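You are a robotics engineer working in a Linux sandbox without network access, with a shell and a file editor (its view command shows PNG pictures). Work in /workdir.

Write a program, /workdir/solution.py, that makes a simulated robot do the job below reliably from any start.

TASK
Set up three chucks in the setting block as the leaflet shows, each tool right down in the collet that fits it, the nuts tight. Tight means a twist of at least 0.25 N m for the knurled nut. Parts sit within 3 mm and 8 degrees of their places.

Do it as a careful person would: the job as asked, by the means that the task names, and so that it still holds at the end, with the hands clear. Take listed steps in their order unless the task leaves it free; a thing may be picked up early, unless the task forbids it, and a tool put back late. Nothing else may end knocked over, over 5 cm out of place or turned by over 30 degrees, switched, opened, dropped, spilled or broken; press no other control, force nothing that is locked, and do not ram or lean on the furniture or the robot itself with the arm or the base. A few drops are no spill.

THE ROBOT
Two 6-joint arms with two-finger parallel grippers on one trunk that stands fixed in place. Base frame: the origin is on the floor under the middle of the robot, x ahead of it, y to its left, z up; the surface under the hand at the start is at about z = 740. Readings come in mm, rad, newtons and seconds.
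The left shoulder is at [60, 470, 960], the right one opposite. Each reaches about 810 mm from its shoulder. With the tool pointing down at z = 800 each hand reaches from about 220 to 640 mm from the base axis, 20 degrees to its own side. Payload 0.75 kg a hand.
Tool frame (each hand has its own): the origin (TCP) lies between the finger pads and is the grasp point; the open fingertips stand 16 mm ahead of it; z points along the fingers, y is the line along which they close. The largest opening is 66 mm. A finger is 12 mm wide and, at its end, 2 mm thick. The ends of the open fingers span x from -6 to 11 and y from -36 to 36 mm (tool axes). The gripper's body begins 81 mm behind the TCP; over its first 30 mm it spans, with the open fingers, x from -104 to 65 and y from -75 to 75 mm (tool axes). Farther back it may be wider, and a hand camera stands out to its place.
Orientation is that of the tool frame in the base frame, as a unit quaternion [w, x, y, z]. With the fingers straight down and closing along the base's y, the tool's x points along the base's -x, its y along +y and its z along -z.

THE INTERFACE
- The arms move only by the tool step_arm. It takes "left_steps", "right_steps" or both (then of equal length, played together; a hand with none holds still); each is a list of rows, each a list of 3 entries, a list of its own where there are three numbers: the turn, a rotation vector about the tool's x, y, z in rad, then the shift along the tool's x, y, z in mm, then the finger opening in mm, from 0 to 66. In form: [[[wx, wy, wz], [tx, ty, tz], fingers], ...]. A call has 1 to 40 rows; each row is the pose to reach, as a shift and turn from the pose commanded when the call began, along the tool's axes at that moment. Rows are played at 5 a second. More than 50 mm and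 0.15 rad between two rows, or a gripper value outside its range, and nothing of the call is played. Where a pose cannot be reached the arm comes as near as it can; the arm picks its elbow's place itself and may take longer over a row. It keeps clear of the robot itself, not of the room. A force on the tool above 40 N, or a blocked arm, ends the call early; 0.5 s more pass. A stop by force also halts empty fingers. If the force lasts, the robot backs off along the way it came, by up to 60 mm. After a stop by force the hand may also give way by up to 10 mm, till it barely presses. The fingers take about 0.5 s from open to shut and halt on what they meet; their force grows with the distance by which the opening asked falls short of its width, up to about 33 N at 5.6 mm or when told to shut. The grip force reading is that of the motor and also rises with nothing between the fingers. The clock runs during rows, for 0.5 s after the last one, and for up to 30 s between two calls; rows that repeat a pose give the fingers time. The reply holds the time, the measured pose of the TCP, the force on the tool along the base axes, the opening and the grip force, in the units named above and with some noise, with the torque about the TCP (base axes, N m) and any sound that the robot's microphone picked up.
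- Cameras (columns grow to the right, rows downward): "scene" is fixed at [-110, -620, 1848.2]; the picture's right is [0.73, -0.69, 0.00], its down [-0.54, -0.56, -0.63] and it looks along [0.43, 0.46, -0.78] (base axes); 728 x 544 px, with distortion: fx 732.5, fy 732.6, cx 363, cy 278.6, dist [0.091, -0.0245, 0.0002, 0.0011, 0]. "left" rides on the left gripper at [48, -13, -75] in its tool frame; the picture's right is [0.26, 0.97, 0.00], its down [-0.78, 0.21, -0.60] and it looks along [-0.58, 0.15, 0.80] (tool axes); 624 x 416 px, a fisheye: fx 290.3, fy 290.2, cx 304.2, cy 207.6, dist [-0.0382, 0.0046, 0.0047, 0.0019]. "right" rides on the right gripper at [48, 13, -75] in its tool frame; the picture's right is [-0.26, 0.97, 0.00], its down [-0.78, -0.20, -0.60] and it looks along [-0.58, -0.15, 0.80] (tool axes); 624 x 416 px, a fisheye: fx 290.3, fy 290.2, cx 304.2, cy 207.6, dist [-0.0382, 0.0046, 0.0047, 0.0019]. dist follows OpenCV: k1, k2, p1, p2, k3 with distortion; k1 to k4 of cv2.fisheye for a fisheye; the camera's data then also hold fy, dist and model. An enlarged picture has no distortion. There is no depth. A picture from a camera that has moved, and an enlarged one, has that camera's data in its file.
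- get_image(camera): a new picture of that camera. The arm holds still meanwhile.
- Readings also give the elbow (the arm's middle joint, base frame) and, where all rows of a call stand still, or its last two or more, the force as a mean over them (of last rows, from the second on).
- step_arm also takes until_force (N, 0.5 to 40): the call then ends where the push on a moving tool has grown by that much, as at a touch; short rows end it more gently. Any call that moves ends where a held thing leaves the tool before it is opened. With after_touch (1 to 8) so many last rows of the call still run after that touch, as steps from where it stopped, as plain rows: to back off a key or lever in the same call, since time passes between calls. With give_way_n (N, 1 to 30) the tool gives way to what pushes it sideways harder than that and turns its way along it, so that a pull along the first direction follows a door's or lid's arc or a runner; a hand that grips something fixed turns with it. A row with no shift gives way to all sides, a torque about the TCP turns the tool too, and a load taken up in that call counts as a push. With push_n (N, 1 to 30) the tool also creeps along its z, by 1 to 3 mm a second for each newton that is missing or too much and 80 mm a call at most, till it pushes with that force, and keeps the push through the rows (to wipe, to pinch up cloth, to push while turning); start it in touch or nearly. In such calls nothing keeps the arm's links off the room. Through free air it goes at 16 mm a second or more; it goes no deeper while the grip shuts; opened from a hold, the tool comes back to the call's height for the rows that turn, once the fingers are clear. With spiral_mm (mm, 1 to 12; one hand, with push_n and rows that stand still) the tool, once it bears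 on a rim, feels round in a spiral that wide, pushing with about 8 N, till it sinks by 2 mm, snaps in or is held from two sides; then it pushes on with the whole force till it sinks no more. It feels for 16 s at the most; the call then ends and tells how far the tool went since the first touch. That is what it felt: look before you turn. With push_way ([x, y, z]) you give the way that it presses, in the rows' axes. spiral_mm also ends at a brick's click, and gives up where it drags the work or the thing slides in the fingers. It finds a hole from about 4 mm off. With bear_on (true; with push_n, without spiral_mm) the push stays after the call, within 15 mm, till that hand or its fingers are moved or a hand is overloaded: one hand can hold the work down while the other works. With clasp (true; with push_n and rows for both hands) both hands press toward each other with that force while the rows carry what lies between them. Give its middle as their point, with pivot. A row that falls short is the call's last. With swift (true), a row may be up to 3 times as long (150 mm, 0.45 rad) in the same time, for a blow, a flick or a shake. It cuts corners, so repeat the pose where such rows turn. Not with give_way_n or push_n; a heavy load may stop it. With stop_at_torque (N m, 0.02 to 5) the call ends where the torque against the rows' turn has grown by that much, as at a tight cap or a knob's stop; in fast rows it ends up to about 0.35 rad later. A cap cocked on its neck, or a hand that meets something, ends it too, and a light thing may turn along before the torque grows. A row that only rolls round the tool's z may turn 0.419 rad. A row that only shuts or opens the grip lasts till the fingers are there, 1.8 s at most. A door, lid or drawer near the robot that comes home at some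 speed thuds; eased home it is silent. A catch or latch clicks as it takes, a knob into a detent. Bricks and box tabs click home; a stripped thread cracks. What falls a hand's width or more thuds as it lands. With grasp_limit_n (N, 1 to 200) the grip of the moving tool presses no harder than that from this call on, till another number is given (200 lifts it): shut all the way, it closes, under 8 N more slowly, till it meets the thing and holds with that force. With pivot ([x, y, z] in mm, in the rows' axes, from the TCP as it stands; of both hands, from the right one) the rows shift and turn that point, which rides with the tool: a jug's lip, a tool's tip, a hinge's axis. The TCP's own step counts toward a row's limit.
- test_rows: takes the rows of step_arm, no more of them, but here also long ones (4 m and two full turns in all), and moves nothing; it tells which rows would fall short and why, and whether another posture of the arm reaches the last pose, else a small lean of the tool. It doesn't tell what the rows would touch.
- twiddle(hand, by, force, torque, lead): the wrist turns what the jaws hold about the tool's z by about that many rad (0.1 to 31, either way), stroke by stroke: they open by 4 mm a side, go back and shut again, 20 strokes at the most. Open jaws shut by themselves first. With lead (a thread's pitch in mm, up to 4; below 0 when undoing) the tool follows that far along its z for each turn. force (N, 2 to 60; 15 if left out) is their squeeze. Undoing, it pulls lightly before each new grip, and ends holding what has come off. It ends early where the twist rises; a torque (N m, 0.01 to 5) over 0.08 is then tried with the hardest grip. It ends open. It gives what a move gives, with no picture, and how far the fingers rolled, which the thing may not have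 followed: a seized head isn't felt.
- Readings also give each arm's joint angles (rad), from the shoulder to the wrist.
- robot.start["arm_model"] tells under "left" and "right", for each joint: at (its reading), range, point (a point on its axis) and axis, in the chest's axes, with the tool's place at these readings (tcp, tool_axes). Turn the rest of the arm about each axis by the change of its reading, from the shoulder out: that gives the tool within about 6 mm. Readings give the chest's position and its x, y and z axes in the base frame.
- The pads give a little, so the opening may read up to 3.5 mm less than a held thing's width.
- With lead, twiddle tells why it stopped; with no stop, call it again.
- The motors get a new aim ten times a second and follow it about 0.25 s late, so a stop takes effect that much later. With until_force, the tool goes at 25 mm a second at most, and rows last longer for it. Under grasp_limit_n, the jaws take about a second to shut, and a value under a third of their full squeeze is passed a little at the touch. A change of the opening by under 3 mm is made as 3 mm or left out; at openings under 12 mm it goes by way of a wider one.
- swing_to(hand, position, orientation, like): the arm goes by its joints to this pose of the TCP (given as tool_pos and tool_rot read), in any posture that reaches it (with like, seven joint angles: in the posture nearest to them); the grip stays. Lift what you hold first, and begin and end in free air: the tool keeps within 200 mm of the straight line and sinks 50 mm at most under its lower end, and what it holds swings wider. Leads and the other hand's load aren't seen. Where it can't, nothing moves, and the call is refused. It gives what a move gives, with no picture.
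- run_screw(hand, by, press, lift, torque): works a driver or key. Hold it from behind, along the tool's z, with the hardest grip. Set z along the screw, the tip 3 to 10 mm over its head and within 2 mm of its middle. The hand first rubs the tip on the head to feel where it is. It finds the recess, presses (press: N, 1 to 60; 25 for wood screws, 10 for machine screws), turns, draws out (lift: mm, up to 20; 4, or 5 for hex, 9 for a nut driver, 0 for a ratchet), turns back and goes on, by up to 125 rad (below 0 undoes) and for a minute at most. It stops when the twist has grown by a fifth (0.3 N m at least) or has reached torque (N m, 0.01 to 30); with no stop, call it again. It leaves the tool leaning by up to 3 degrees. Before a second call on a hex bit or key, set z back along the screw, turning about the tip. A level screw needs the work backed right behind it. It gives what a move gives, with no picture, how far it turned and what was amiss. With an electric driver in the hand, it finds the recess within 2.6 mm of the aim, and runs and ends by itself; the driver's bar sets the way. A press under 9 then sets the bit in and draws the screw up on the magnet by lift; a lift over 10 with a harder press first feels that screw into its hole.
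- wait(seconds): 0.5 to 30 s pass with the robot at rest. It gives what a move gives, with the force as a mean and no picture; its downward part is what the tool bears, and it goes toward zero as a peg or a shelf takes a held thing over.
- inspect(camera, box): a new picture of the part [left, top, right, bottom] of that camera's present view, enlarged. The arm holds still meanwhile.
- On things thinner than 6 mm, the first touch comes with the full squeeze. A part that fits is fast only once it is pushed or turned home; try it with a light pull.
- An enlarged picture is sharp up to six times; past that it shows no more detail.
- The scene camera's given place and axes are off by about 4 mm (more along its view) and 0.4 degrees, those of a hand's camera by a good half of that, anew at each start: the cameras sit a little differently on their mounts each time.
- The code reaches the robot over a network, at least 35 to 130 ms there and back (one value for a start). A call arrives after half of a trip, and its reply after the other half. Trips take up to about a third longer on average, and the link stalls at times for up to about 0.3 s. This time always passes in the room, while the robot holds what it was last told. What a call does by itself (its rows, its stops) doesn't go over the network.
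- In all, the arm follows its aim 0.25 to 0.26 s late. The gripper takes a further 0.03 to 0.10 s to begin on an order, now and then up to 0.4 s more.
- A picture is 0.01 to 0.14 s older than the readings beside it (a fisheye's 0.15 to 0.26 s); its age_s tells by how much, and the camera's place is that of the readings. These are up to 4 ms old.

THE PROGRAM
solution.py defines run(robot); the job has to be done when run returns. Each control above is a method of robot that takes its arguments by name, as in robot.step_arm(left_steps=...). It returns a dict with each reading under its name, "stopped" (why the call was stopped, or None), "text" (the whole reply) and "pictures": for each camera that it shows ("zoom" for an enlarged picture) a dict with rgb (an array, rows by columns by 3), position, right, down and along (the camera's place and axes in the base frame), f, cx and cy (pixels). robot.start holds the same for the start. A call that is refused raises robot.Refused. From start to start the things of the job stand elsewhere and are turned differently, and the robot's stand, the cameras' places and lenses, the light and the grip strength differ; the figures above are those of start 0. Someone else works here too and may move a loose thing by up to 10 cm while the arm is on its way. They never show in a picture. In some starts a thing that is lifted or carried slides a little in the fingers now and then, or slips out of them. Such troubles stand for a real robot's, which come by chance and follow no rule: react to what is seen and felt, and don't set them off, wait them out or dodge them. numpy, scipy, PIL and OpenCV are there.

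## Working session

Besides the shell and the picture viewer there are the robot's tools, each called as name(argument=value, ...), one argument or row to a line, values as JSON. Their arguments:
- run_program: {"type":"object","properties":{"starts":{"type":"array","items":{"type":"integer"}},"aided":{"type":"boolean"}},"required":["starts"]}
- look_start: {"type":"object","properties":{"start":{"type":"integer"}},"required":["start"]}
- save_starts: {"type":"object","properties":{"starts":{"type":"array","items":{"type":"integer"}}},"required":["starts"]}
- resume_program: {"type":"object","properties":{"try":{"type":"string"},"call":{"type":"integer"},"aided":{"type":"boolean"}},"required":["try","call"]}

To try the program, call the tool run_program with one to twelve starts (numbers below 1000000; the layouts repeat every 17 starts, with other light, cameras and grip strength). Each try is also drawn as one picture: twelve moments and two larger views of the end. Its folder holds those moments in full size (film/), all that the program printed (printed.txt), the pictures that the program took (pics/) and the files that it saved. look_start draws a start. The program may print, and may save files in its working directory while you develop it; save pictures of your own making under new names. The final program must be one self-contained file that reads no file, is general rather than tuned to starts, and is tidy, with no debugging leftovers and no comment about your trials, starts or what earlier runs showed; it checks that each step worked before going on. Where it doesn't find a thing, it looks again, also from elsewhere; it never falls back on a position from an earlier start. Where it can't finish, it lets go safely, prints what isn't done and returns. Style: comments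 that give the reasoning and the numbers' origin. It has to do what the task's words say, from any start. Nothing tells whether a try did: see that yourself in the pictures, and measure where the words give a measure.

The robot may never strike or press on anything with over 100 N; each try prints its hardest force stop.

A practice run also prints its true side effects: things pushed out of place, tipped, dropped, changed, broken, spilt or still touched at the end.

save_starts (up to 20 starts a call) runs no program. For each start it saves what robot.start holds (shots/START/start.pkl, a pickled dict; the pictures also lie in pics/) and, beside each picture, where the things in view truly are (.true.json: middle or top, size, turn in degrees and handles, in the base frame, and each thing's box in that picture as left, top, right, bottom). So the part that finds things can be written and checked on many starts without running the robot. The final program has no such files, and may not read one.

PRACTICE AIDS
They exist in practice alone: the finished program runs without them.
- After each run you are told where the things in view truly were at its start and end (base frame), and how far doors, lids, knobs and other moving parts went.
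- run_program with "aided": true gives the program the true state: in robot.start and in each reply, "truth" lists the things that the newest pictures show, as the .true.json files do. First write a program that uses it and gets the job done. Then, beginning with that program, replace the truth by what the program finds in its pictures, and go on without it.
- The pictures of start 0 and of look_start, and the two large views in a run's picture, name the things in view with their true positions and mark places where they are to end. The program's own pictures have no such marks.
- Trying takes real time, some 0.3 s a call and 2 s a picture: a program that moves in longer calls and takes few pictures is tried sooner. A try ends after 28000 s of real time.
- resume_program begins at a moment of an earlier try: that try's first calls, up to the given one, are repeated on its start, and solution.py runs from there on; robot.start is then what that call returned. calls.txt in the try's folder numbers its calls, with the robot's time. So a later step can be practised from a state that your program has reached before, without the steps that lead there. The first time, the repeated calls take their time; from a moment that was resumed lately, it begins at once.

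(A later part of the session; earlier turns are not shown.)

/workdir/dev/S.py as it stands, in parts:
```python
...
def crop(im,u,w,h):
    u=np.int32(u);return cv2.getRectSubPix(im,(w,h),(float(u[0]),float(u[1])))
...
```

```bash
cd /workdir; md5sum solution.py runs/058_start523/solution.py /tmp/solution_ctx14b.py; head -8 solution.py; python3 - <<'E'
from PIL import Image
W=Image.new('RGB',(1280,800))
for i,s in enumerate((514,523)):
    im=Image.open('runs/058_start%d/film.png'%s).convert('RGB');W.paste(im.crop((0,im.height-400,1280,im.height)),(0,400*i))
W.save('/tmp/ends.png')
E
```

```text
be27664d25f6a29b9ecc3db2ed6a59ac  solution.py
be27664d25f6a29b9ecc3db2ed6a59ac  runs/058_start523/solution.py
be27664d25f6a29b9ecc3db2ed6a59ac  /tmp/solution_ctx14b.py
"""Set up three collet chucks in the setting block, as the leaflet shows.

The order is the leaflet's: the bodies into the sockets T1 to T3, the collets
(small, medium, large), the tools (edge finder, reamer, test bar), then the
nuts over the tools, screwed tight.

Lengths are in mm, angles in rad, poses are 4 x 4 matrices in the base frame.
"""
```

View /tmp/ends.png

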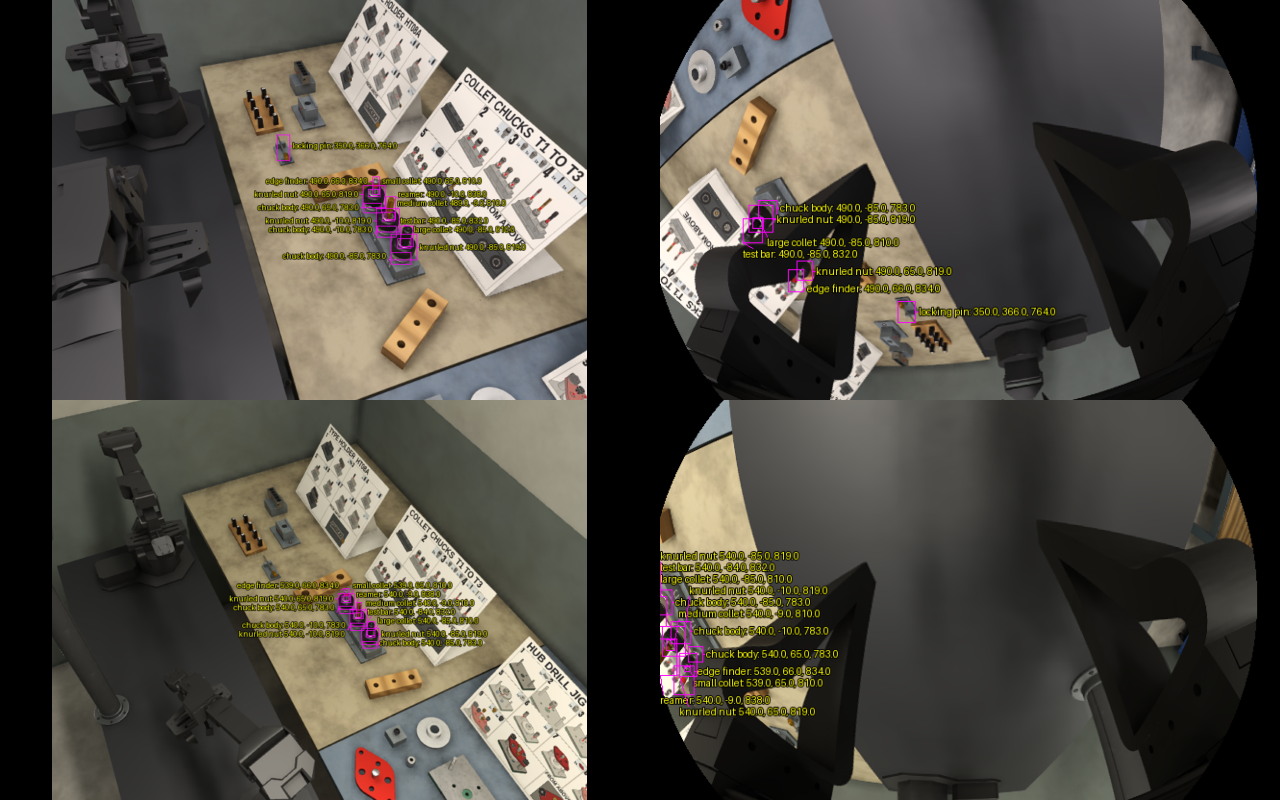

